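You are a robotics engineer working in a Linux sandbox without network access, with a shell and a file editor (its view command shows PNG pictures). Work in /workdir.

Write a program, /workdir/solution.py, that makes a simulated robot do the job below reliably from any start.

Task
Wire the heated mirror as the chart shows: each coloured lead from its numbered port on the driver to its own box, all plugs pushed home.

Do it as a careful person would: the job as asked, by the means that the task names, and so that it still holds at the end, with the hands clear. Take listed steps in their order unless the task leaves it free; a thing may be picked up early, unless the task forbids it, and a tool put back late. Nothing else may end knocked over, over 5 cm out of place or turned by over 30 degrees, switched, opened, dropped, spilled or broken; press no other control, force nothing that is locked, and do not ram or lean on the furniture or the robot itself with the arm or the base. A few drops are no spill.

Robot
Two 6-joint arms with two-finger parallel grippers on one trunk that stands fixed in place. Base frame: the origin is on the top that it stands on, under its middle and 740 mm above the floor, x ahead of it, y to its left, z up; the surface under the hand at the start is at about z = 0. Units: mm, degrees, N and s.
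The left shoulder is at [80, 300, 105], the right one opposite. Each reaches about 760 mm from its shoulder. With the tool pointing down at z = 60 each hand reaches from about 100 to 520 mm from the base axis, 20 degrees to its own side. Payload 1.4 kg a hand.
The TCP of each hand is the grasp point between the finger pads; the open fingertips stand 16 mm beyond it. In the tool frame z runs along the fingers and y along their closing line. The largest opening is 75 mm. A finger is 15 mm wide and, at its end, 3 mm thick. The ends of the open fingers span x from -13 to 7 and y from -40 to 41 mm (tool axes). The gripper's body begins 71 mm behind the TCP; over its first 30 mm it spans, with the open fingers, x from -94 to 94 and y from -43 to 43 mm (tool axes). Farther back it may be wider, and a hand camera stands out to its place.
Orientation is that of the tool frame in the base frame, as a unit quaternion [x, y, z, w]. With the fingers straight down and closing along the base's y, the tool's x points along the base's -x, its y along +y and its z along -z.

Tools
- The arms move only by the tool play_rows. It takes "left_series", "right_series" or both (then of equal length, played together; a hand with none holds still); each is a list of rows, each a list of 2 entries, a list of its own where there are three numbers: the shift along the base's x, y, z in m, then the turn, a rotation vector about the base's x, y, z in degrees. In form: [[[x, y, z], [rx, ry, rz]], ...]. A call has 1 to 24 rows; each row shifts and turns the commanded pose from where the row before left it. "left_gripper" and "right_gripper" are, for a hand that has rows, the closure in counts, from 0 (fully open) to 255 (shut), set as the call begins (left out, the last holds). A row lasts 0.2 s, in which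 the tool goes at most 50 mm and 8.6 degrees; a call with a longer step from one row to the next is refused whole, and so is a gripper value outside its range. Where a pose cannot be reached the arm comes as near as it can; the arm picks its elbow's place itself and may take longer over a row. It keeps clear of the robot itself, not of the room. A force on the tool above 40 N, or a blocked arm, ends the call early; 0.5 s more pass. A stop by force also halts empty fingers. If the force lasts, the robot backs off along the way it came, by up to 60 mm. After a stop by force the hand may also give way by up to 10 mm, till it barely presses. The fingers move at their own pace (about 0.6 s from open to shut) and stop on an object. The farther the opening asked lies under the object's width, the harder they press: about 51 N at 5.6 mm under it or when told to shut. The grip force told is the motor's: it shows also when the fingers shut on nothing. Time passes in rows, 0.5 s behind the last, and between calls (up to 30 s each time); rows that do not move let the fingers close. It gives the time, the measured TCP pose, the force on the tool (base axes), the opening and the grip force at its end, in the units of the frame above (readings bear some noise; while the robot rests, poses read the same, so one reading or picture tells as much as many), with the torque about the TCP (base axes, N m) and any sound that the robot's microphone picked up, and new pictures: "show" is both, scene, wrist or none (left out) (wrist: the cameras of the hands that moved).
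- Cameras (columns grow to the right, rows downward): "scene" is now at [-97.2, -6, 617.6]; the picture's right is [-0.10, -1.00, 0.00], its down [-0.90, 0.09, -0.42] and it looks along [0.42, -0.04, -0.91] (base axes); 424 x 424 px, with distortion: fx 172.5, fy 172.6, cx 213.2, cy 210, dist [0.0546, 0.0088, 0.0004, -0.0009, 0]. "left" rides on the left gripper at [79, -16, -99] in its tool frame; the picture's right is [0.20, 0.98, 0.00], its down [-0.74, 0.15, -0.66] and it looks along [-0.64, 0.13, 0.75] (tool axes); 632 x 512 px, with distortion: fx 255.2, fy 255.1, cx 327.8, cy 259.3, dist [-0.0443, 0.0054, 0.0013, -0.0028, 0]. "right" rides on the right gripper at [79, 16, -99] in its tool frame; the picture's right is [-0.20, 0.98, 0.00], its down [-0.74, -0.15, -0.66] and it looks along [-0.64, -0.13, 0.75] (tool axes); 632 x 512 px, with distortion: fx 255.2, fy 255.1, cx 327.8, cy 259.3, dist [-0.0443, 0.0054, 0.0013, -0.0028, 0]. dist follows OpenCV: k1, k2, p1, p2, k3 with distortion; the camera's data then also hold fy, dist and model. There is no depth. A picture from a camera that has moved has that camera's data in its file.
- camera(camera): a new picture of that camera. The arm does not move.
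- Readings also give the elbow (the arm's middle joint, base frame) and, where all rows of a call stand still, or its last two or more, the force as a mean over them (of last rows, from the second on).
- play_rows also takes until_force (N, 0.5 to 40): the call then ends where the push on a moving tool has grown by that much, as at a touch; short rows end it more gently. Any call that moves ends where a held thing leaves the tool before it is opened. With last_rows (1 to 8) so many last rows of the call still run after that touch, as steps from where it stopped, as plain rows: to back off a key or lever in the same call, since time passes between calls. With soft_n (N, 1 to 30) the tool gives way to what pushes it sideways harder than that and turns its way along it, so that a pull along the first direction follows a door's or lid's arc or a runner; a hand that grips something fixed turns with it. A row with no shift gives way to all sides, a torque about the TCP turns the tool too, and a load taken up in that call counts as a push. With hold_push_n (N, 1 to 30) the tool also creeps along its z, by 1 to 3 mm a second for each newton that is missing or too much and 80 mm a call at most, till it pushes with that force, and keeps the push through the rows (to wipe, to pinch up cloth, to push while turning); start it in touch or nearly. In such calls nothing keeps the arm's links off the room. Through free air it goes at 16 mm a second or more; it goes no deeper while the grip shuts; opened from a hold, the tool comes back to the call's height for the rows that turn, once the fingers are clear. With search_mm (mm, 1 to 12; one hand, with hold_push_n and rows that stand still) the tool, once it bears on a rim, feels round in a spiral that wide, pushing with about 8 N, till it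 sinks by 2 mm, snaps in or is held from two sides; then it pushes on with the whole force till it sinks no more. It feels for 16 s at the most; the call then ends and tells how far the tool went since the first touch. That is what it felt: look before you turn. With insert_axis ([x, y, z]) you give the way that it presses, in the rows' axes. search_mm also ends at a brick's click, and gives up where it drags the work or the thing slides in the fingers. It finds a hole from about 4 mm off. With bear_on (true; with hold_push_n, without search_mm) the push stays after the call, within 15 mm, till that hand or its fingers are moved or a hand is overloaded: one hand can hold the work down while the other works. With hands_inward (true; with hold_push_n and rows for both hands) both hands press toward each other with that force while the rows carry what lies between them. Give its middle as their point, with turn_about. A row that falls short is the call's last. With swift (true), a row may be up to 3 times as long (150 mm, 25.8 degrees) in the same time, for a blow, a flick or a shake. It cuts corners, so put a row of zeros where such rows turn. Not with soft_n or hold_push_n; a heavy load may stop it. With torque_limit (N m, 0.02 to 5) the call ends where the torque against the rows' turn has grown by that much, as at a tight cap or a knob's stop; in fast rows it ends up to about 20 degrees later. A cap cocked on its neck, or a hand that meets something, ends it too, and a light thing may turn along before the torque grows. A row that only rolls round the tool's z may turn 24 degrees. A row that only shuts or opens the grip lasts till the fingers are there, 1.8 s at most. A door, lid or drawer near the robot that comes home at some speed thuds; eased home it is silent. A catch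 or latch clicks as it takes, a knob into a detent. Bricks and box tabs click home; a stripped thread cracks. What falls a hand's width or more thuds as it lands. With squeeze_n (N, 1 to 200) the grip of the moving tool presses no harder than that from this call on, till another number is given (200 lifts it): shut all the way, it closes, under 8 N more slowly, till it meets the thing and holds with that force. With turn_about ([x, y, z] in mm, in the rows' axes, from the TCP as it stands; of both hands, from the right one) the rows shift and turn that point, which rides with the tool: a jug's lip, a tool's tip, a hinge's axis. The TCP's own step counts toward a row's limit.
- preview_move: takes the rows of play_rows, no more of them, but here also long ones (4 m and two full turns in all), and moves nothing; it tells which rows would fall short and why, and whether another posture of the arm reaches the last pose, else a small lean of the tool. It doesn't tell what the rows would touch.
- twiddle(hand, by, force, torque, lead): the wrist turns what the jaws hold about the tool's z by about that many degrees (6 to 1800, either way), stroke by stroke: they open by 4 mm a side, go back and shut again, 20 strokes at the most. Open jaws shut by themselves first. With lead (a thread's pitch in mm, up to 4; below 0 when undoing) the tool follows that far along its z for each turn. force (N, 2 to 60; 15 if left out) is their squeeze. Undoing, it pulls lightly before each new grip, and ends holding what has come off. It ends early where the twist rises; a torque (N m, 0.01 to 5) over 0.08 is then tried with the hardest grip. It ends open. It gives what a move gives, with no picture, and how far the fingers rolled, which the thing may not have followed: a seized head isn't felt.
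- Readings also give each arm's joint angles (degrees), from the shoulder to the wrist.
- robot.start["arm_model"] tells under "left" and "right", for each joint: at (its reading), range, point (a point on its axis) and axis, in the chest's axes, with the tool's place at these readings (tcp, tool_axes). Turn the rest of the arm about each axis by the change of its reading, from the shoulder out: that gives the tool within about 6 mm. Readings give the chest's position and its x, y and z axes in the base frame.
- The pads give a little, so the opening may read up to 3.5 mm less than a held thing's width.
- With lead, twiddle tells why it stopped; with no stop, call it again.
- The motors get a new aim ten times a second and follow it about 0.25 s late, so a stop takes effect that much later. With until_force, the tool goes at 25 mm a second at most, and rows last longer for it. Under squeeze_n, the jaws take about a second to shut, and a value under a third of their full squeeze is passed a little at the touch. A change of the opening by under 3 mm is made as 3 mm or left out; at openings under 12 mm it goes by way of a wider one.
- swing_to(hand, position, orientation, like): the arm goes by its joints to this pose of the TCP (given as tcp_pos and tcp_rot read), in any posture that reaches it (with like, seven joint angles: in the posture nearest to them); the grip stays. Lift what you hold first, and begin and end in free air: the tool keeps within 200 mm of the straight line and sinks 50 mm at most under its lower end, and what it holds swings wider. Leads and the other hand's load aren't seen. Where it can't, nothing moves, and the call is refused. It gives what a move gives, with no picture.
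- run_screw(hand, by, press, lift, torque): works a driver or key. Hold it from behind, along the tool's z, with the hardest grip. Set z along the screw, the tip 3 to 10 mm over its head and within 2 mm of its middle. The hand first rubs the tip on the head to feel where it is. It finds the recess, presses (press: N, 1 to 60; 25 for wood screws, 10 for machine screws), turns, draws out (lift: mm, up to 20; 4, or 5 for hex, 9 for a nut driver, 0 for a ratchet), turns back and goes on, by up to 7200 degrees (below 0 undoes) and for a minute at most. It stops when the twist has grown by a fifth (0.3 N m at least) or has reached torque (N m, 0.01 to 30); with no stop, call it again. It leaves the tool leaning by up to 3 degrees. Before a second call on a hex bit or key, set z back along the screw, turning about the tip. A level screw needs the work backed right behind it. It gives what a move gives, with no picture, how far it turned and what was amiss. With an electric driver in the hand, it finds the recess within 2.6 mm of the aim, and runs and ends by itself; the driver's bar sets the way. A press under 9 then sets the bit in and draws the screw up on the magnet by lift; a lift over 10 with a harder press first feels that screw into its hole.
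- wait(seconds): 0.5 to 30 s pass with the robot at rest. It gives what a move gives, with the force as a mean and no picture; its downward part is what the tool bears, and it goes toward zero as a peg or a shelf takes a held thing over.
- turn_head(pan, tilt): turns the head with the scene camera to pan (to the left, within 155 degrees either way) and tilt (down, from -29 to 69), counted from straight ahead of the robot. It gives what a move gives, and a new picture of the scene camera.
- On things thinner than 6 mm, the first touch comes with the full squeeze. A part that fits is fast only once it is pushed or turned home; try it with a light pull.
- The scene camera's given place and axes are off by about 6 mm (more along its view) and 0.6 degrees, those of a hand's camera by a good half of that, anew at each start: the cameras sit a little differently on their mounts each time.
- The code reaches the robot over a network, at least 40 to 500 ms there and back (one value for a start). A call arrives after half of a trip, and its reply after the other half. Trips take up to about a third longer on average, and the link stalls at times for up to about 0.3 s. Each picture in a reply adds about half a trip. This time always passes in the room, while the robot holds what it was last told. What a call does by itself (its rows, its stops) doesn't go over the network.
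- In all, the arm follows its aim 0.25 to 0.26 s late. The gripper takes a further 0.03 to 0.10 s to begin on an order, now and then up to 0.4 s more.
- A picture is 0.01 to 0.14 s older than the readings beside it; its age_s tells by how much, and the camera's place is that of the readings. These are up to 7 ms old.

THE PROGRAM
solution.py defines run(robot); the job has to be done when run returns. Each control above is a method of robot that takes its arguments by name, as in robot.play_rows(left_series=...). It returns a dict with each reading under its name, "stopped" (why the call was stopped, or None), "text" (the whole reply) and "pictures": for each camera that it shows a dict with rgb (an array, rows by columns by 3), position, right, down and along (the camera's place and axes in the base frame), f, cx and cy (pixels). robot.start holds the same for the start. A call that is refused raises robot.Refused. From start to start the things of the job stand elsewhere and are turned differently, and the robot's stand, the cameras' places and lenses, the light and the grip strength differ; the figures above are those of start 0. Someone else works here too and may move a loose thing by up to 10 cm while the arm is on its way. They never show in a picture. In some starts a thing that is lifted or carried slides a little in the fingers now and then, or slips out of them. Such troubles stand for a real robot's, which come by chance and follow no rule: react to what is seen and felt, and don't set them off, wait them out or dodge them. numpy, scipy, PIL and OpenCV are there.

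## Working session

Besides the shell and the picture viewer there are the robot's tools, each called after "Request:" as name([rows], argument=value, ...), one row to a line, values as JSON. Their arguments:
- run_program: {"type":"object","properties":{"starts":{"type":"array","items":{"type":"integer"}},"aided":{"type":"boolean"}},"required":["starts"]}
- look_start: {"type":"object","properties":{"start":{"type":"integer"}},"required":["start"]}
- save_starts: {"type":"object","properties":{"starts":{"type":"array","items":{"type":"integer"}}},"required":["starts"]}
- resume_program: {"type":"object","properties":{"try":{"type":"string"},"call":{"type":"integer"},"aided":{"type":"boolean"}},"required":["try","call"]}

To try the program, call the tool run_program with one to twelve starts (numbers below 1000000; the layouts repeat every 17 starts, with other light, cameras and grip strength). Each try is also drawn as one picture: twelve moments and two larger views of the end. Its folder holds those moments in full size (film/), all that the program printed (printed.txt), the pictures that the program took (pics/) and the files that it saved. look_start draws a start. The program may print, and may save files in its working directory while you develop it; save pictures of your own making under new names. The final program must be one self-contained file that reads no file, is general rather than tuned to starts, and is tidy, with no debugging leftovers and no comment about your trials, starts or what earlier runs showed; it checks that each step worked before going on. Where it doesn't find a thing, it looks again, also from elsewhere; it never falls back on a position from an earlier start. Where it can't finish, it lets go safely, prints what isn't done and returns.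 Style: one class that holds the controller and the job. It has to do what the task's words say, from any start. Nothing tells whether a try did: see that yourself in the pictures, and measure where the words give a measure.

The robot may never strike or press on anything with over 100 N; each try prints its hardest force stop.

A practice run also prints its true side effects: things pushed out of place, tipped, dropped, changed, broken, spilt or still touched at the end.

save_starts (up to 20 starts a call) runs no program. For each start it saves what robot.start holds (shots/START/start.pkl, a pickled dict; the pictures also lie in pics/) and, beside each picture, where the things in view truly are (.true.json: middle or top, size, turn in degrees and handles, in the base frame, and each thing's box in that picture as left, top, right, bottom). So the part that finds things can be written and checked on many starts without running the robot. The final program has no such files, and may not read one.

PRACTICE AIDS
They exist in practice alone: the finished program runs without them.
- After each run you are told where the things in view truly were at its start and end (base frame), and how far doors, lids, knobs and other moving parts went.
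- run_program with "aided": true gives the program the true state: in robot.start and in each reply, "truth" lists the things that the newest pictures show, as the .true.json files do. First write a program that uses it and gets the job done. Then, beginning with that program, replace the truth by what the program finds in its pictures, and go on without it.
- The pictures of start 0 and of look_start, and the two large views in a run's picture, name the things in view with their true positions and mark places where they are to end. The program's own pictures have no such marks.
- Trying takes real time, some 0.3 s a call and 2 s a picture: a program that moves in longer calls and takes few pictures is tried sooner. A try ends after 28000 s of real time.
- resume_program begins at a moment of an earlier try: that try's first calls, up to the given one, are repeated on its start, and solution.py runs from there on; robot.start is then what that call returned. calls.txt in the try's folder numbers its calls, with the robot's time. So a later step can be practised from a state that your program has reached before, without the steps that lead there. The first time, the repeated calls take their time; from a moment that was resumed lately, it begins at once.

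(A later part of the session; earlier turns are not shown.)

```bash
cd /workdir && wc -l part_a.py part_b.py && sed -n 1,420p part_b.py
```

```text
   731 part_a.py
  1227 part_b.py
  1958 total


# ---------------------------------------------------------------- planning

def grip_on(forward, tilt, back):
    """The tool in the frame of a plug that it holds, with the pin pointing away from the camera or toward it."""
    return (shifted(-back, 0, 2.2 - BODY[2]) @ turned(z=0 if forward else 180) @ turned(y=180 - tilt)
            @ shifted(*-FINGERTIP))


GRIPS = [SimpleNamespace(hand=hand, forward=forward, pose=grip_on(forward, tilt, back), cost=cost) for hand in SIDES
         for forward, tilt, back, cost in ((True, 20, 4.5, 0.0), (False, 0, 4.5, 0.1), (False, -20, 4.5, 0.25),
                                           (False, 15, 4.5, 0.2), (True, 30, 4.5, 0.5), (True, 8, 7.0, 0.5),
                                           (False, -32, 4.5, 0.7))]
# A hand takes a lying plug from straight above or, where something is too near, leaning to a side.
STANCES = np.array([np.eye(4), shifted(z=2) @ turned(x=20), shifted(z=2) @ turned(x=-20)])
STANCE_COSTS = (0.0, 2.0, 2.0)
# Points on the slightly opened fingers and on the gripper's body, in the tool's frame.
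GRIPPER_POINTS = np.array([(x, side * y, z) for side in (1, -1) for back, front, y, z in (
    (-5, 3, 16, 16), (-17, 7, 19, 0), (-29, 8, 21, -13), (-40, 8, 28, -30)) for x in (back, front)]
    + [(side * x, y, z) for side in (1, -1) for y in (-43, -22, 0, 22, 43)
       for x, z in ((60, -71), (94, -71), (94, -86), (94, -101))])
# Poses on the glass in which a plug may be laid, and the cells of the map of what lies there.
SPOTS = np.array([flat_pose(x, y, GLASS_Z + BODY[2], heading) for x in range(-110, 11, 15)
                  for y in range(-150, 151, 15) for heading in range(0, 360, 12)])
CELL = 3.0
CELLS = np.dstack(np.broadcast_arrays(*np.ogrid[-180:180:CELL, -240:240:CELL], GLASS_Z + 2))
# Where on the glass the free hand may hold the mirror down, and how it may stand there.
BRACE_POINTS = np.array([(x, y, GLASS_Z) for x in range(-110, 51, 40) for y in range(-160, 161, 40)])
BRACE_STANCES = np.array([turned(y=-lean) @ turned(z=roll) @ turned(y=180) @ shifted(*-FINGERTIP)
                          for lean in (-12, 0, 15, 30) for roll in (0, -45, 45, -90, 90)])
LEANS = (0, 10, -10, 20, -20, 30, -30, 42, -42)
PIN_ROOT = (BODY[0] + 6, 0, 0)
FIRM_PUSH, LAST_PUSH = 30, 22
HANDS_APART = 2
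# Try after try at a socket: how far beside the hole's middle the pin aims, and the forces of the pushes.
TRIES = ((0, (14, 20, 26)), (0, (16, 22, 30)), (1.4, (16, 24, 33)), (-1.4, (16, 24, 33)), (0, (16, 28, 33)))
# The pin aims this far above the hole's middle, as it sinks a little under a push.
AIM_ABOVE = 1.3
# How far a plug is rocked, up and down, under a hard push.
ROCKING = 4.5
# The part of its cord's bend by which a plug that was laid down turns back.
SPRING_BACK = 0.55
# What a grip costs more for each time it came to nothing, and how many such times it takes till the cord is used.
FUMBLE_COST, FUMBLES_ALLOWED = 0.7, 3


def seat_of(name):
    """The pose of a plug that is home in this socket, in the mirror's frame."""
    return socket_pose(name) @ shifted(-BODY[0] - 0.3)


def box_distance(points):
    outside = np.maximum(np.maximum(BOXES[:, 0] - points[..., None, :], points[..., None, :] - BOXES[:, 1]), 0)
    return norm(outside, axis=-1).min((-2, -1))


def cell_distance(taken, points):
    """How near each set of points comes to the taken cells of the map."""
    distance = CELL * np.minimum(cv2.distanceTransform((~taken).astype(np.uint8), cv2.DIST_L2, 5), 100)
    index = np.clip(np.round((points - CELLS[0, 0])[..., :2] / CELL).astype(int), 0, np.array(taken.shape) - 1)
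    return distance[index[..., 0], index[..., 1]].min(-1)


def shortfall(value, wanted):
    return np.maximum(wanted - value, 0)


def holding_force(push, touch=1.0):
    """The force with which the free hand keeps the mirror from sliding under a push: down and against it."""
    return (9 * touch + 0.55 * norm(push, axis=-1, keepdims=True)) * [0, 0, -1] - 0.42 * push


def windings(joints, plugs, middle):
    """For each grip and each count of turns of its wrist, how far plugs at these poses are wound from the middle.

    A plug that keeps within half a turn of the middle heading gets no loop in its cord.
    """
    headings = wrapped(heading_of(plugs[:, :3, 0].T) - middle)
    turns = joints[..., 0] + joints[..., 5] + [[0 if grip.forward else 180] for grip in GRIPS] - middle - headings
    return np.abs(headings + 360 * (np.round(turns / 360)[:, None] - [[-1], [0], [1]]))


def waiting_joints(push):
    """Where the hand waits with its plug, a little before the socket."""
    return joints_for(push.hand, shifted(*-25 * push.force / norm(push.force)) @ tool_pose(push.hand, push.joints))


def push_aims(push, shares, nods):
    """The aims of a hand that pushes with these shares of its force and nods round the pin's root.

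    They lead the soft arm by just so much that the wrist stays as it is.
    """
    tools = tool_pose(push.hand, push.joints) @ shifted(*push.point) @ spun(1, nods) @ shifted(*-push.point)
    joints = loaded(push.hand, joints_for(push.hand, tools), push.point, np.outer(shares, push.force))
    aims = tool_pose(push.hand, joints)
    aims[:, :3, 3] += np.outer(shares, 6 * push.force / norm(push.force))
    return list(aims)


def brace_aims(push, joints, shares, touches):
    """The aims of the other hand, which holds against that push from these joint angles."""
    force = holding_force(np.outer(shares, push.force), np.array(touches)[:, None])
    return list(tool_pose(OTHER[push.hand], loaded(OTHER[push.hand], joints, FINGERTIP, force)))


def rows_along(path):
    return [[((b[:3, 3] - a[:3, 3]) / 1000).tolist(), turn_of(b @ inv(a)).tolist()] for a, b in zip(path, path[1:])]


# ---------------------------------------------------------------- the job

OPEN, SHUT = 160, 255
TRAVEL_Z, CARRY_Z = 115.0, 84.0
CORD_LENGTH = 400.0
# Where, in the mirror's frame, the hands look for a plug: on the glass, behind the boxes and ever farther out.
SEARCH_PLACES = sorted([*product((-90, 50), (70, -70, 230, -230, 390, -390, 530, -530)),
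                        *product([170], (0, 150, -150))], key=norm)
# Fingers that stay this far above their goal, after a first move down and after a later one, are blocked.
BLOCKED_BEYOND = (12.0, 6.0)
HELD_DOUBT = (3, 1, 3, 1, 5, 2)
# Blur makes a held plug look nearer and raises its nose, by this much.
SIGHT_OFFSETS = (1.8, 1.2)
HOME_WITHIN = 1.0
REST = [[0, 0, 0], [0, 0, 0]]
TIME_ALLOWED = 3200.0


class Setback(Exception):
    """A step that did not work out."""


def cheapest(choices):
    return min(choices, key=lambda choice: choice.cost)


class MirrorWirer:
    """The controller and the job."""

    def __init__(self, robot):
        self.robot = robot
        self.state = robot.start
        self.sounds = ''
        # Learnt as the job goes: how far each arm's six joints are off their readings; the mirror's x, y, heading.
        self.estimate = np.zeros(15)
        self.covariance = np.diag([2, 2, 2, 3, 3, 3.5] * 2 + [15, 15, 3]) ** 2
        self.residual = {hand: np.eye(4) for hand in SIDES}
        self.tool_in_camera = {}
        self.held = None
        self.wiring = {}
        self.order = list(COLOURS)
        self.origins = {}
        self.carried = set()
        self.gone_for = {colour: [] for colour in COLOURS}
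        self.last_seen = {}
        self.perch = None
        self.seated = {}
        self.snapped = set()
        self.hanging = {}
        self.endings = {}
        self.laid = []
        self.spent_braces = []
        self.failures = Counter()
        self.fumbles = Counter()
        self.tows = 0
        self.cords = {colour: np.zeros(CELLS.shape[:2], bool) for colour in COLOURS}

    # ---- readings and beliefs

    def call(self, name, **arguments):
        try:
            reply = getattr(self.robot, name)(**arguments)
        except self.robot.Refused as refusal:
            raise Setback(f'{name} was refused: {refusal}') from None
        if 'time' in reply:
            self.state = reply
        self.sounds += str(reply.get('heard') or '')
        return reply

    @property
    def mirror(self):
        return flat_pose(*self.estimate[12:14], 0, self.estimate[14])

    def offsets(self, hand, estimate=None):
        return (self.estimate if estimate is None else estimate)[slice(0, 6) if hand == 'left' else slice(6, 12)]

    def read_pose(self, hand):
        return frame(Rotation.from_quat(self.state[hand + '_tcp_rot']).as_matrix(), self.state[hand + '_tcp_pos'])

    def read_joints(self, hand):
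        return joints_for(hand, self.read_pose(hand))

    def gap(self, hand):
        return self.state[hand + '_finger_gap']

    def tool(self, hand):
        """Where the tool is believed to be."""
        return tool_pose(hand, self.read_joints(hand) + self.offsets(hand)) @ self.residual[hand]

    def joints(self, hand, poses):
        """The joint readings at which the tool is believed to be at these poses."""
        return joints_for(hand, poses @ inv(self.residual[hand])) - self.offsets(hand)

    def on_glass(self, point, margin=0.0):
        return (np.abs(moved(inv(self.mirror), (*point[:2], 0))[:2]) < np.add(GLASS_HALF, margin)).all()

    # ---- moving

    def route(self, hand, goals, pace):
        """Readings that take the tool through these poses: straight where they lie near, else by the joints."""
        path = [self.read_pose(hand)]
        for goal in goals:
            start, end = joints_for(hand, path[-1]), self.joints(hand, goal)
            if room_in(end).min() < -5:
                raise Setback(f'the {hand} arm cannot reach its goal')
            trial = tool_pose(hand, np.linspace(start, end, 9))
            count = 1 + int(8 * max(max(norm(b[:3, 3] - a[:3, 3]) / pace, norm(turn_of(b @ inv(a))) / 7)
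                                    for a, b in zip(trial, trial[1:])))
            poses = tool_pose(hand, np.linspace(start, end, count + 1))
            line = np.linspace(path[-1][:3, 3], poses[-1, :3, 3], count + 1)
            straight = slice(0 if norm((line[-1] - line[0])[:2]) < 80 else 2, 3)
            poses[:, straight, 3] = line[:, straight]
            path += list(poses[1:])
        return path

    def play(self, hand, rows, closure=None):
        options = {} if closure is None else {hand + '_gripper': closure}
        for first in range(0, len(rows), 24):
            if self.call('play_rows', **{hand + '_series': rows[first:first + 24]}, **options)['stopped']:
                raise Setback(f'the {hand} hand was stopped: {self.state["stopped"]}')

    def go(self, hand, *goals, pace=30.0, closure=None):
        path = self.route(hand, goals, pace)
        self.play(hand, rows_along(path), closure)
        if norm((self.read_pose(hand) - path[-1])[:3, 3]) > 35:
            raise Setback(f'the {hand} hand did not arrive')

    def haul(self, hand, goals):
        """Goes through these poses in short stretches. If something holds the hand back, it returns the way it came."""
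        path = self.route(hand, goals, 22.0)
        for first in range(0, len(path) - 1, 3):
            passed = path[:first + 4]
            self.play(hand, rows_along(passed[first:]))
            if norm((self.read_pose(hand) - passed[-1])[:3, 3]) > 20:
                self.play(hand, rows_along(passed[::-1]))
                return False
        return True

    def within_reach(self, paths):
        """Whether the robot can follow these paths, given by hand, without coming too near itself."""
        reply = self.call('preview_move', **{hand + '_series': rows_along(path) for hand, path in paths.items()})
        return 'fall short' not in reply['text']

    def sketch(self, hand, goals, count):
        """So many readings along the route through these poses."""
        path = self.route(hand, goals, 30.0)
        return [path[index] for index in np.linspace(0, len(path) - 1, count).astype(int)]

    def eased(self, hand, pose, height=0.0):
        """The pose, leaning outward just as far as the arm needs to reach it.

        Given a height, it is also lifted to that and taken clear of the arm's base.
        """
        heading = heading_of(pose[:3, 3] - arm_base(hand))
        poses = turned(z=heading) @ spun(1, -np.arange(0, 61, 3)) @ turned(z=-heading) @ pose
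        poses[:, :3, 3] = (*pose[:2, 3], max(pose[2, 3], height))
        if height:
            poses[:, :3, 3] += np.outer(1.5 * shortfall(body_clearance(hand, poses), 25), turned(z=heading)[:3, 0])
        return poses[np.argmax(np.minimum(room_in(self.joints(hand, poses))[:, :5].min(1), 3))]

    def arch(self, hand, goal, height=TRAVEL_Z):
        """Up, across and down again."""
        return self.eased(hand, self.tool(hand), height), self.eased(hand, goal, height), self.eased(hand, goal)

    def travel(self, hand, goal, **options):
        self.park(OTHER[hand])
        self.go(hand, *self.arch(hand, goal), **options)

    def park(self, hand):
        goal = flat_pose(*arm_base(hand)[:2], 150, 75 * SIDES[hand]) @ shifted(250) @ turned(y=170)
        if norm(self.tool(hand)[:3, 3] - goal[:3, 3]) > 40:
            self.go(hand, *self.arch(hand, goal, CARRY_Z + 10), pace=40.0)

    def work_fingers(self, hand, closure):
        self.play(hand, [REST] * 3, closure)

    # ---- looking

    def picture(self, camera):
        return make_view(self.call('camera', camera=camera)['pictures'][camera])

    def look(self, hand, spreads=(13,)):
        """A picture from the hand, with the camera's pose.

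        The mirror is sought within each of the spreads in turn; where it is seen, the beliefs are corrected.
        """
        view, camera = self.picture(hand), self.tool_in_camera[hand] @ inv(self.tool(hand))
        view.blinds = [solid for side in SIDES for solid in gripper_solids(camera @ self.tool(side), self.gap(side))]
        view.registered = False
        for spread in spreads:
            view.fit = fit_mirror(view, camera @ self.mirror, spread)
            surprise = norm((inv(view.fit.pose) - inv(camera @ self.mirror))[:3] @ self.tool_in_camera[hand][:, 3])
            least, fewest = 0.52 if surprise < 3 else 0.66, 50 if view.fit.share < 0.8 else 34
            view.registered = view.fit.good > fewest + min(2 * surprise, 50) and view.fit.share > least
            if view.registered and view.fit.share > least + 0.08:
                break
        if view.registered:
            self.learn(hand, view.fit)
        view.camera = self.tool(hand) @ inv(self.tool_in_camera[hand])
        if view.registered:
            self.map_cords(view)
            view.blinds += box_solids(inv(view.camera) @ self.mirror)
        return view

    def look_at_mirror(self, hand):
        """A picture that ought to show the mirror. If it does not, the head looks whether that has been moved."""
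        view, believed = self.look(hand, (13, 39)), (self.estimate.copy(), self.covariance.copy())
        if not view.registered and self.spot_mirror_in(self.head_view(0, 58)):
            view = self.look(hand, (39,))
            if not view.registered:
                self.estimate, self.covariance = believed
        return view

    def learn(self, hand, fit):
        """A Kalman step with the tool's pose as seen against the mirror."""
        seen, joints = inv(fit.pose) @ self.tool_in_camera[hand], self.read_joints(hand)

        def miss(estimate):
            mirror = flat_pose(*estimate[12:14], 0, estimate[14])
            expected = inv(mirror) @ tool_pose(hand, joints + self.offsets(hand, estimate))
            return np.r_[seen[:3, 3] - expected[:3, 3], turn_of(seen @ inv(expected))]

        error = miss(self.estimate)
        slopes = np.array([error - miss(self.estimate + step / 10) for step in np.eye(15)]).T * 10
        lever = np.block([[np.eye(3), np.cross(np.eye(3), seen[:3, 3]).T], [np.zeros((3, 3)), np.degrees(np.eye(3))]])
        sight_noise = 2 * lever @ fit.covariance @ lever.T
        noise = sight_noise + np.diag([1.5, 1.5, 1.5, 0.4, 0.4, 0.4]) ** 2
        if error @ inv(slopes @ self.covariance @ slopes.T + noise) @ error > 30:
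            self.covariance[12:, 12:] += np.diag([30, 30, 8]) ** 2
        weight = inv(slopes @ self.covariance @ slopes.T + noise)
        gain = self.covariance @ slopes.T @ weight
        self.estimate = self.estimate + gain @ error
        self.covariance += np.diag([0.02] * 12 + [0.2, 0.2, 0.05]) ** 2 - gain @ slopes @ self.covariance
        flaw = sight_noise @ weight @ error
        seen = frame((turned(*-flaw[3:]) @ seen)[:3, :3], seen[:3, 3] - flaw[:3])
        self.residual[hand] = inv(tool_pose(hand, joints + self.offsets(hand))) @ self.mirror @ seen

    def map_cords(self, view):
        """Notes which cells of the glass in view have a lead on them."""
        cells, pose = CELLS.reshape(-1, 3), inv(view.camera) @ self.mirror
        points, eye = moved(pose, cells), inv(pose)[:3, 3]
        pixels = project(view, points)
        seen = ((pixels > 2) & (pixels < np.array(view.rgb.shape[1::-1]) - 3)).all(1) & (points[:, 2] > 30)
        seen &= (norm(points, axis=1) < 2 * eye[2]) & ~hidden(view.blinds, points, np.zeros(3))
        for colour in COLOURS:
            if not (self.held and self.held.colour == colour):
                self.cords[colour].reshape(-1)[seen] = sample(colour_mask(view, colour), pixels)[seen] > 0.4

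    def overlook(self, point):
        """Looks down on a point of the table, with the hand that is out already if that is near enough."""
        on_glass = self.on_glass(point)
        point = 0.75 * point[:2] + 0.25 * self.mirror[:2, 3] if on_glass else point[:2]
        hand = min(SIDES, key=lambda hand: norm(point - arm_base(hand)[:2])
                   + 0.15 * norm(point - self.tool(hand)[:2, 3]))
        way = point - arm_base(hand)[:2]
        above = flat_pose(*arm_base(hand)[:2], 140, heading_of(way)) @ shifted(np.clip(norm(way), 190, 430))
        self.travel(hand, above @ turned(y=180), closure=OPEN)
        return self.look_at_mirror(hand) if on_glass else self.look(hand)

    def head_view(self, pan, tilt):
        return make_view(self.call('turn_head', pan=pan, tilt=tilt)['pictures']['scene'])

    def spot_mirror_in(self, scene):
        place, score = spot_mirror(scene)
        if score > 0.3:
            self.estimate[12:] = place
            self.covariance[12:, 12:] += np.diag([15, 15, 3]) ** 2
        return score > 0.3

    def scene_views(self):
        """Pictures from the head, turned another way each time, with the arms out of the way."""
        for hand in SIDES:
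            self.park(hand)
        for pan, tilt in ((0, 58), (20, 50), (-15, 50), (35, 62), (0, 40), (-35, 62), (10, 66), (30, 40)):
            yield self.head_view(pan, tilt)

    def find_mirror(self):
        """Spots the mirror from the head, then measures it, and where each camera sits, from the hands."""
        for scene in self.scene_views():
            if self.spot_mirror_in(scene) and all(self.calibrate(hand) for hand in SIDES):
                return scene
        raise Setback('the mirror was not found')

    def calibrate(self, hand):
        for x, y in ((-20, 50), (-50, 90), (10, 20)):
            point = moved(self.mirror, (x, SIDES[hand] * y, 130))
            self.travel(hand, flat_pose(*point, heading_of(point - arm_base(hand))) @ turned(y=180), closure=0)
            if hand not in self.tool_in_camera:
                view = self.picture(hand)
                fit = fit_fingers(view, inv(view.pose) @ self.read_pose(hand), self.gap(hand))
                if fit.share < 0.75:
                    continue
                self.tool_in_camera[hand] = fit.pose
            if self.look(hand, (39,)).registered:
                return True
        return False

    def find_wiring(self):
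        """Reads the chart till two pictures agree."""
        readings = []
        for scene in self.scene_views():
            reading = read_chart(scene)
            if reading and reading in readings:
                self.wiring = reading
                return
            readings.append(reading)
        raise Setback('the chart could not be read')

    # ---- finding plugs
```

```bash
cd /workdir && sed -n 420,830p part_b.py
```

```text
    def grounds(self, view, pixel):
        """What may be under a plug at this pixel: its known perch, a box, the glass, a board or the wooden table."""
        if self.perch and norm(on_plane(view, view.camera, pixel, self.perch.place[2]) - self.perch.place) < 20:
            return [(self.perch.ground, 1.5)]
        high, low = (on_plane(view, view.camera, pixel, z + BODY[2])[0] for z in (BOX_TOP, GLASS_Z))
        boxes = [(BOX_TOP, 1.0)] if box_distance(moved(inv(self.mirror), [high])) < BODY[2] + 1 else []
        if self.on_glass(low, 6):
            return boxes + [(GLASS_Z, 0.5)]
        ring = sample(view.rgb, project(view, moved(inv(view.camera), low + 22 * np.roll(ROUND, -1, 1))), 1.0)
        return boxes + [(BOARD_Z * np.mean(ring[:, 0] < 1.3 * ring[:, 2]), 1.5)]

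    def depth_in(self, view, colour, name):
        """How far short of home a plug of this colour sits in a socket; None if the picture shows none there."""
        seat = inv(view.camera) @ self.mirror @ seat_of(name)
        fits = [fit_plug(view, colour, seat @ shifted(x) @ turned(x=roll), (3, 1, 1.5, 12, 5, 3))
                for x, roll in product((0, -6), (0, 20, -20))]
        fit = max(fits, key=lambda fit: fit.good)
        if fit.share < 0.5 or plug_likeness(view, colour, fit.pose, 1)[0] < -0.25:
            return None
        eye, nose = inv(seat)[:3, 3], moved(inv(seat) @ fit.pose, (BODY[0], 0, 0))
        nose += (eye - nose) * nose[2] / (nose[2] - eye[2])
        return BODY[0] - nose[0] if abs(nose[1]) < 3 else None

    def loose_in(self, view, colour):
        """The poses of the plugs of a colour that lie about in a picture."""
        raised = [self.mirror @ seat_of(name) for name in self.wiring[colour] if name in self.seated]
        lying = [plug.pose for plug in find_plugs(view, colour, self.grounds)]
        return [pose for pose in lying if not any(in_line(view, pose, other) for other in raised)]

    def sight_of(self, view, plug):
        """The line from the camera to a plug, in the mirror's frame; None if the picture did not show the mirror."""
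        return moved(inv(self.mirror), [view.camera[:3, 3], plug[:3, 3]]) if view.registered else None

    def seek(self, colour):
        """Finds a loose plug: where it is expected, else where the head sees one, else anywhere round the mirror.

        What the hands have gone for again and again beside the mirror may only look like a plug, and comes last.
        """
        def places():
            if colour in self.last_seen:
                yield self.last_seen[colour]
            yield from spot_plugs(next(self.scene_views()), colour, self.mirror)[:4]
            for place in SEARCH_PLACES:
                yield moved(self.mirror, (*place, 0))

        found, self.perch = [], None
        for place in places():
            view = self.overlook(place)
            for pose in self.loose_in(view, colour):
                distance = norm(pose[:2, 3] - self.mirror[:2, 3])
                if norm(pose[:2, 3] - place[:2]) < 190 and distance < LEADS_WITHIN:
                    doubtful = sum(norm(pose[:2, 3] - other) < 25 for other in self.gone_for[colour]) > 2
                    found.append(SimpleNamespace(pose=pose, sight=self.sight_of(view, pose), doubtful=doubtful,
                                                 cost=(doubtful, distance)))
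            if found and not cheapest(found).doubtful:
                return cheapest(found)
        self.gone_for[colour] = []
        return cheapest(found) if found else None

    def cord_end(self, colour):
        """Where the cord from a lead's seated plug ends on the map, as the pose of a plug there."""
        points = moved(self.mirror, CELLS[self.cords[colour]])
        for name in set(self.wiring[colour]) & set(self.seated):
            places = trace_cord(points, self.mirror @ seat_of(name), np.arange(40, CORD_LENGTH, 10))
            if len(places) > 15:
                return flat_pose(*places[-1], BOARD_Z, heading_of(places[-1] - places[-4]))
        raise Setback(f'no loose {colour} plug was found')

    def follow(self, view, colour, expected, within):
        """A loose plug's pose from a close picture; None if it is no longer near where it is expected."""
        poses = self.loose_in(view, colour)
        ground = self.grounds(view, project(view, moved(inv(view.camera), expected[:3, 3])))[-1]
        tracked = fit_lying(view, colour, expected, *ground)
        if tracked.share > 0.55 and tracked.likeness > 0.1:
            poses += [] if any(in_line(view, tracked.pose, pose) for pose in poses) else [tracked.pose]
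        near = [pose for pose in poses if norm(pose[:2, 3] - expected[:2, 3]) < within]
        return min(near, key=lambda pose: norm(pose[:2, 3] - expected[:2, 3]), default=None)

    def hover(self, colour, expected, move, first_sight):
        """Looks at a loose plug from above it. Two lines of sight tell whether it is perched on something."""
        self.travel(move.hand, shifted(z=60) @ expected @ move.grip, closure=OPEN)
        view = self.look_at_mirror(move.hand) if self.on_glass(expected[:3, 3]) else self.look(move.hand, ())
        plug = self.follow(view, colour, expected, 40)
        if plug is not None and view.registered and first_sight is not None:
            place = crossing(first_sight, self.sight_of(view, plug))
            if place is not None and plug[2, 3] + 5 < place[2] < BOX_TOP + 15:
                self.perch = SimpleNamespace(place=moved(self.mirror, place), ground=place[2] - height_of(plug))
                plug = self.follow(view, colour, frame(plug[:3, :3], self.perch.place), 12)
        return view, plug

    def hanging_in(self, name, lean=0):
        """The pose of the plug that was left part way in this socket, turned round its pin as a hand will hold it."""
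        return self.mirror @ seat_of(name) @ shifted(-self.hanging[name]) @ turned(x=lean)

    # ---- planning

    def box_clearance(self, tools):
        """How far the gripper keeps from the mirror's boxes at these poses."""
        points = points_of(inv(self.mirror) @ tools, GRIPPER_POINTS)
        low = points[..., 2].reshape(-1, len(GRIPPER_POINTS)).min(0) < BOX_TOP + 25
        return box_distance(points[..., low, :])

    def grip_cost(self, grip, plugs, play=0):
        """What it costs to have the grip on plugs lying like this, if they may yet turn by play degrees."""
        tools = plugs @ grip.pose
        room = room_in(self.joints(grip.hand, tools))
        clear, body = self.box_clearance(tools), body_clearance(grip.hand, tools)
        cost = (0.03 * shortfall(room[..., 5], 8 + play) + 0.1 * shortfall(room.min(-1), 8)
                + 0.1 * shortfall(clear, 6) + 0.04 * shortfall(body, 25) + grip.cost)
        return np.where((room.min(-1) > 2) & (clear > 2) & (body > 0), cost, np.inf)

    def solids(self, hand, joints):
        """The centres of the balls that the hand is believed to fill at these readings."""
        return points_of(tool_pose(hand, joints + self.offsets(hand)), SOLID_BALLS[:, :3] * (1, -SIDES[hand], 1))

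    def hands_apart(self, solids, push):
        """How far the free hand's solids keep from the hand that waits for this push or makes it."""
        own = self.solids(push.hand, np.array([waiting_joints(push), push.joints]))
        return ball_clearance(solids[..., None, :, :], own, SOLID_BALLS[:, 3]).min(-1)

    def braces(self, hand, name):
        """The poses in which a hand can hold the mirror against a push into this socket, and what they cost."""
        points, seat = moved(self.mirror, BRACE_POINTS), self.mirror @ seat_of(name)
        poses = spun(2, heading_of((points - arm_base(hand)).T))
        poses[:, :3, 3] = points
        poses = (poses[:, None] @ BRACE_STANCES).reshape(-1, 4, 4)
        joints, tips = self.joints(hand, poses), points_of(inv(self.mirror) @ poses, [FINGERTIP])
        aims = loaded(hand, joints, FINGERTIP, holding_force(FIRM_PUSH * seat[:3, 0]))
        clear = self.box_clearance(poses)
        body = body_clearance(hand, tool_pose(hand, np.array([joints, aims]))).min(0)
        lever = (seat_of(name)[:3, 3] - 0.75 * tips[:, 0]) @ seat_of(name)[:3, 1]
        cords = cell_distance(np.any(list(self.cords.values()), axis=0), tips)
        cost = (0.6 * (lever / 160) ** 2 + 1 + poses[:, 2, 2] + 0.05 * shortfall(cords, 15)
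                + 0.03 * shortfall(clear, 20) + 0.05 * shortfall(body, 25))
        for spent in self.spent_braces:
            cost += 3 * (norm((poses - spent)[:, :3, 3], axis=1) < 30) * (poses[:, :3, 0] @ spent[:3, 0] > 0.8)
        lane = norm(tips - moved(seat_of(name), [(x, 0, -20) for x in range(-80, 1, 20)]), axis=-1).min(1)
        usable = (room_in(joints).min(1) > 5) & (room_in(aims).min(1) > 2) & (clear > 10) & (body > 5) & (lane > 50)
        stages = np.array([self.joints(hand, shifted(z=CARRY_Z - 20) @ poses), joints, joints, aims])
        return SimpleNamespace(poses=poses[usable], cost=cost[usable], balls=arm_balls(hand, stages[:, usable]),
                               solids=self.solids(hand, stages[:2, usable]))

    def brace_costs(self, braces, push):
        """What each brace costs beside a hand that waits while it is set down, and then makes this push."""
        aims, waiting = loaded(push.hand, push.joints, push.point, push.force), waiting_joints(push)
        own = arm_balls(push.hand, np.array([waiting, waiting, push.joints, aims]))
        arms = ball_clearance(braces.balls, own[:, None], ARM_BALLS[:, 4]).min(0)
        hands = self.hands_apart(braces.solids, push).min(0)
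        cost = braces.cost + 0.02 * shortfall(arms, 45) + 0.1 * shortfall(arms, 15) + 0.03 * shortfall(hands, 30)
        return np.where(hands > HANDS_APART, cost, np.inf)

    def has_room(self, push, brace, margin):
        """Whether the robot lets the hands go to a push and a brace and load them, even if nearer by margin."""
        other, shares = OTHER[push.hand], (0, 0.25, 0.5, 0.75, 1)
        reaching = list(tool_pose(push.hand, np.linspace(self.read_joints(push.hand), waiting_joints(push), 6)))
        toward = (reaching[-1] - brace)[:2, 3]
        way = self.sketch(other, self.way_to(other, brace), 15)
        way = [shifted(*min(index / 4, 1) * margin * toward / norm(toward)) @ pose for index, pose in enumerate(way)]
        return self.within_reach({
            push.hand: reaching + reaching[-1:] * 14 + push_aims(push, shares, np.zeros(5)),
            other: way[:1] * 5 + way + brace_aims(push, joints_for(other, way[-1]), shares, np.ones(5))})

    def way_to(self, hand, brace):
        return (*self.arch(hand, shifted(z=50) @ brace, CARRY_Z + 10), brace)

    def way_is_free(self, push, brace):
        """Whether the free hand can come to this brace and leave it again without touching the other."""
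        hand = OTHER[push.hand]
        try:
            way = np.array(self.route(hand, self.way_to(hand, brace), 20.0))
        except Setback:
            return False
        return self.hands_apart(self.solids(hand, joints_for(hand, way)), push).min() > HANDS_APART

    def find_brace(self, braces, push, margin, count):
        """The first of so many best braces for which the robot has room beside this push; None if there is none."""
        costs = self.brace_costs(braces, push)
        best = [index for index in np.argsort(costs)[:count + 12] if costs[index] < costs.min() + 3]
        free = islice((brace for brace in braces.poses[best] if self.way_is_free(push, brace)), count)
        return next((brace for brace in free if self.has_room(push, brace, margin)), None)

    def planned_push(self, grip, name, lean, force=FIRM_PUSH):
        seat = self.mirror @ seat_of(name) @ turned(x=lean)
        return SimpleNamespace(hand=grip.hand, joints=self.joints(grip.hand, seat @ grip.pose),
                               point=moved(inv(grip.pose), PIN_ROOT), force=force * seat[:3, 0])

    def ending_cost(self, grip, name, lean, braces):
        """What it costs by the arms' model to push a plug into a socket with this grip, leaning round the pin."""
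        push = self.planned_push(grip, name, lean)
        tools = self.mirror @ seat_of(name) @ turned(x=lean) @ np.array([np.eye(4), shifted(-35)]) @ grip.pose
        joints, aims = self.joints(grip.hand, tools), loaded(grip.hand, push.joints, push.point, push.force)
        room = min(room_in(joints).min() - 4, room_in(aims).min())
        body = body_clearance(grip.hand, tool_pose(grip.hand, np.array([*joints, aims]))).min()
        if room < -4 or body < -20 or self.box_clearance(tools).min() < 3.5:
            return np.inf
        return (self.brace_costs(braces, push).min(initial=np.inf) + 0.02 * abs(lean) + 0.03 * shortfall(30, abs(lean))
                + 0.04 * shortfall(room, 10) + 0.04 * shortfall(body, 20) + grip.cost)

    def weigh_endings(self, name):
        """Notes for each grip the cost of pushing a plug into this socket and the best lean round the pin.

        The robot is asked about the promising ones, as it keeps its arms clear of itself in its own way.
        """
        known = self.endings.get(name)
        if known and norm(moved(inv(known.mirror) @ self.mirror, BRACE_POINTS) - BRACE_POINTS, axis=1).max() < 20:
            return
        for hand in SIDES:
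            self.park(hand)
        braces = {hand: self.braces(OTHER[hand], name) for hand in SIDES}
        modelled = np.array([[self.ending_cost(grip, name, lean, braces[grip.hand]) for lean in LEANS]
                             for grip in GRIPS])
        costs = modelled + 3
        for row, column in zip(*np.unravel_index(np.argsort(modelled, axis=None)[:24], costs.shape)):
            grip, cost = GRIPS[row], modelled[row, column]
            for force, extra in ((FIRM_PUSH, 0), (24, 1.2)):
                if cost + extra < min(costs[row].min(), costs.min() + 2):
                    push = self.planned_push(grip, name, LEANS[column], force)
                    if self.find_brace(braces[grip.hand], push, 12, 3) is not None:
                        costs[row, column] = cost + extra
        self.endings[name] = SimpleNamespace(mirror=self.mirror, costs=costs.min(1),
                                             leans=np.take(LEANS, costs.argmin(1)))

    def spot_costs(self, colour):
        """How ill each spot suits a plug of this lead: too near boxes, cords or plugs, or askew to its own cord."""
        body = points_of(SPOTS, [(x, 0, 0) for x in (-30, -15, 0, 12, 24)])
        others = np.any([self.cords[other] for other in COLOURS if other != colour], axis=0)
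        lanes = np.concatenate([moved(seat_of(name), [(x, 0, -14) for x in range(-45, 15, 15)])
                                for name in self.seated] + [np.full((1, 3), 1000.0)])
        apart = norm(body[:, :, None] - lanes, axis=3).min((1, 2))
        clear = np.minimum(box_distance(body), GLASS_HALF[0] + 8 + body[..., 0].min(1))
        cost = (0.08 * shortfall(cell_distance(others, body), 24) + 0.04 * shortfall(apart, 55)
                + 0.01 * shortfall(cell_distance(self.cords[colour], body), 16) + 0.03 * shortfall(clear, 40))
        inward = self.side(colour) * body[:, 2, 1]
        cost += 0.01 * shortfall(15, np.abs(self.bends(colour))) + 0.004 * shortfall(inward, -60)
        if colour not in self.seated.values():
            cost += 0.02 * shortfall(75, inward)
        for spot in self.laid:
            cost += 0.6 * ((norm((SPOTS - spot)[:, :2, 3], axis=1) < 60) & (SPOTS[:, :3, 0] @ spot[:3, 0] > 0.95))
        return np.where((clear > 18) & (apart > 22) & (np.abs(self.bends(colour)) < 110), cost, np.inf)

    def side(self, colour):
        """1 if a lead comes onto the mirror from the right, else -1."""
        return -np.sign(moved(inv(self.mirror), self.origins[colour][:3, 3])[1])

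    def bends(self, colour):
        """How far a plug at each spot is turned from its cord, which trails in between the boxes at one side."""
        return wrapped(heading_of(SPOTS[:, :, 0].T) - heading_of((SPOTS[:, :2, 3] - (0, -230 * self.side(colour))).T))

    def plan(self, colour, plug, name):
        """For each grip, the best next move of a loose plug: into its socket, or to a spot for another grip.

        Both plugs of a lead turn round the same way, by the near side, so the cord keeps its natural bight.
        """
        def winding(poses, tightness_cost=0.0):
            joints = np.array([self.joints(grip.hand, poses @ grip.pose) for grip in GRIPS])
            wound = windings(joints, poses, self.estimate[14] + 135 * self.side(colour))
            return 3.0 * (wound > 180) + tightness_cost * shortfall(305, wound)

        known, spots = self.endings[name], self.mirror @ SPOTS
        rests = spots @ spun(2, -SPRING_BACK * self.bends(colour))
        laying = winding(spots, 0.02) + [[self.grip_cost(grip, spots)] for grip in GRIPS] + self.spot_costs(colour)
        taking = winding(rests) + [[self.grip_cost(grip, rests, 14)] for grip in GRIPS]
        here, home = np.moveaxis(winding(np.array([plug, self.mirror @ seat_of(name)])), -1, 0)
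        endings = known.costs + [0.5 * self.failures[name, index] for index in range(len(GRIPS))]
        to_go = ending = endings[:, None] + home
        for _ in range(3):
            onward = 0.9 + (taking + to_go[..., None]).min((0, 1))
            to_go = np.minimum(to_go, (laying + onward).min(-1))
        moves = []
        for index, (grip, lean, count) in enumerate(zip(GRIPS, known.leans, here.argmin(1))):
            costs = laying[index, count] + onward
            stances = self.grip_cost(grip, plug @ STANCES) + STANCE_COSTS
            ends = stances.argmin() == 0 and ending[index, count] <= costs.min()
            move = SimpleNamespace(index=index, hand=grip.hand, grip=STANCES[stances.argmin()] @ grip.pose, lean=lean,
                                   spot=SPOTS[costs.argmin()], ends=ends,
                                   cost=stances.min() + (ending[index, count] if ends else costs.min()))
            if name in self.hanging:
                move.grip, move.ends, move.cost = grip.pose, True, endings[index]
            move.cost += FUMBLE_COST * self.fumbles[index]
            moves.append(move)
        return moves

    # ---- handling plugs

    def take(self, colour, sightings, move):
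        """Picks up a lying plug that the hand hovers over. False if it is no longer there."""
        hand, expected = move.hand, sightings[-1]
        self.go(hand, self.eased(hand, shifted(z=20) @ expected @ move.grip))
        view = self.look(hand, (0, 13) if self.on_glass(expected[:3, 3]) else ())
        plug = self.follow(view, colour, expected, 12)
        if plug is None:
            return False
        self.grasp(colour, steadied(view, sightings + [plug]), move)
        self.slacken()
        return True

    def slacken(self):
        """Lifts what was taken beside the mirror toward it, as the cord may be taut."""
        hand, place = self.held.hand, self.held_plug()[:3, 3]
        if not self.on_glass(place, 15):
            inward = self.mirror[:2, 3] - place[:2]
            self.go(hand, self.eased(hand, shifted(*12 * inward / norm(inward)) @ self.tool(hand), 65), pace=15.0)

    def grasp(self, colour, plug, move, socket=None):
        """Steers the open fingers round a plug, which lies or hangs in a socket, and shuts them."""
        hand, on_glass = move.hand, self.on_glass(plug[:3, 3])
        for step in range(4):
            self.go(hand, plug @ move.grip, pace=8.0)
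            on_mirror = inv(self.mirror) @ plug
            view = self.look(hand, (0, 13) if on_glass else ())
            plug = self.mirror @ on_mirror
            if not socket:
                fit = fit_plug(view, colour, inv(view.camera) @ plug, (3, 3, 0.1, 0.2, 0.2, 5))
                plug = unrolled(view.camera @ fit.pose) if fit.share > 0.6 else plug
            miss = (inv(plug) @ self.tool(hand) - move.grip)[:3, 3]
            if (np.abs(miss) < (1.8, 3.0, 1.8)).all():
                break
            if miss[2] > BLOCKED_BEYOND[min(step, 1)]:
                self.release(hand)
                raise Setback(f'something keeps the fingers from the {colour} plug')
        self.work_fingers(hand, SHUT)
        if self.gap(hand) < 22:
            self.hanging.pop(socket, None)
        if not 10.5 < self.gap(hand) < 22:
            self.release(hand)
            raise Setback(f'the fingers did not close on the {colour} plug')
        lay = inv(self.tool(hand)) @ plug
        pitch = np.degrees(np.arctan2(-lay[2, 0], lay[0, 0]))
        taken = shifted(lay[0, 3], 0, lay[2, 3]) @ turned(y=pitch) @ turned(x=180 if lay[0, 0] > 0 else 0)
        sight = inv(self.tool_in_camera[hand] @ taken)[:3, 3]
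        self.held = SimpleNamespace(hand=hand, colour=colour, move=move, taken=taken, pose=taken, socket=socket,
                                    sight=-sight / norm(sight), sightings=[], felt=0.0,
                                    trust=0.2 if view.registered else 0.6, secure=self.gap(hand) < 13.8)

    def fit_held(self, view, near):
        """The held plug's pose against the one in which it was taken; None if the picture does not show it."""
        held, camera = self.held, self.tool_in_camera[self.held.hand]
        fits = [fit_plug(view, held.colour, camera @ held.pose, HELD_DOUBT)]
        if fits[0].share < 0.55 and not near:
            fits += [fit_plug(view, held.colour, camera @ held.taken @ shifted(x, 0, z) @ turned(y=pitch), HELD_DOUBT)
                     for x, z, pitch in product((-6, 0, 6), (-4, 0, 4), (-20, 0, 20))]
        fit = max(fits, key=lambda fit: fit.good)
        return inv(camera @ held.taken) @ fit.pose if fit.share > 0.55 else None

    def note_slip(self, view):
        """Corrects where the plug sits in the fingers.

        A picture tells its direction well, but its distance and pitch less so. These count by how far it has slipped.
        """
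        held = self.held
        near = box_distance(moved(inv(self.mirror) @ self.held_plug(), [PIN_ROOT])) < 12
        slip = self.fit_held(view, near)
        if slip is None:
            return
        along = held.sight @ slip[:3, 3]
        across = slip[:3, 3] - along * held.sight
        if not (near and held.sightings and norm(across - held.sightings[-1][:3]) < 2):
            held.sightings = [earlier for earlier in held.sightings if norm(earlier[:3] - across) < 0.8]
            held.sightings.append(np.r_[across, np.add((along, turn_of(slip)[1]), SIGHT_OFFSETS)])
        along, pitch = np.median(held.sightings, axis=0)[3:]
        trust = held.trust + 0.15 * shortfall(1.5, norm(across))
        along *= min(trust + (along / 9) ** 2, 0.9)
        pitch *= min(trust + (pitch / 6) ** 2, 1.0)
        held.pose = held.taken @ shifted(*across + (along + held.felt) * held.sight) @ turned(y=pitch)
        tips = moved(inv(held.pose), FINGERTIP)
        held.secure = -12 < tips[0] < 2 and tips[2] < 0 and abs(pitch) < 12 and self.gap(held.hand) < 13.8

    def watch(self, spreads=None):
        """Looks at the mirror and the held plug. Tells whether the mirror was seen."""
        hand = self.held.hand
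        if self.gap(hand) < 10.5:
            raise Setback(f'the {self.held.colour} plug slipped out')
        view = self.look(hand, spreads) if spreads else self.look_at_mirror(hand)
        self.note_slip(view)
        return view.registered

    def held_plug(self):
        return self.tool(self.held.hand) @ self.held.pose

    def holding(self, pose):
        """The tool's pose that puts the held plug at this pose in the mirror's frame."""
        return self.mirror @ pose @ inv(self.held.pose)

    def slide(self, distance, pace):
        """Moves the held plug along its pin."""
        self.go(self.held.hand, self.held_plug() @ shifted(distance) @ inv(self.held.pose), pace=pace)

    def let_go(self, hand):
        held = self.held
        if held:
            self.last_seen[held.colour] = self.held_plug()[:3, 3]
            if held.socket:
                self.hanging[held.socket] = np.clip(PIN_LENGTH[held.colour] - self.tip_before(held.socket)[0], 1, 7)
        self.held = None
        self.work_fingers(hand, OPEN)

    def release(self, hand):
        """Opens the fingers and takes the hand away."""
        self.let_go(hand)
        self.park(OTHER[hand])
        tool = self.tool(hand)
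        self.go(hand, self.eased(hand, tool @ shifted(z=-18)), self.eased(hand, tool @ shifted(z=-55), 60), pace=20.0)

    def carry(self, goal):
        """Carries the held plug to a pose over the mirror: low, between the boxes and from behind.

        So the cord trails on the glass and does not come to hang before the sockets.
        """
        hand, base = self.held.hand, arm_base(self.held.hand)
        self.carried.add(self.held.colour)
```

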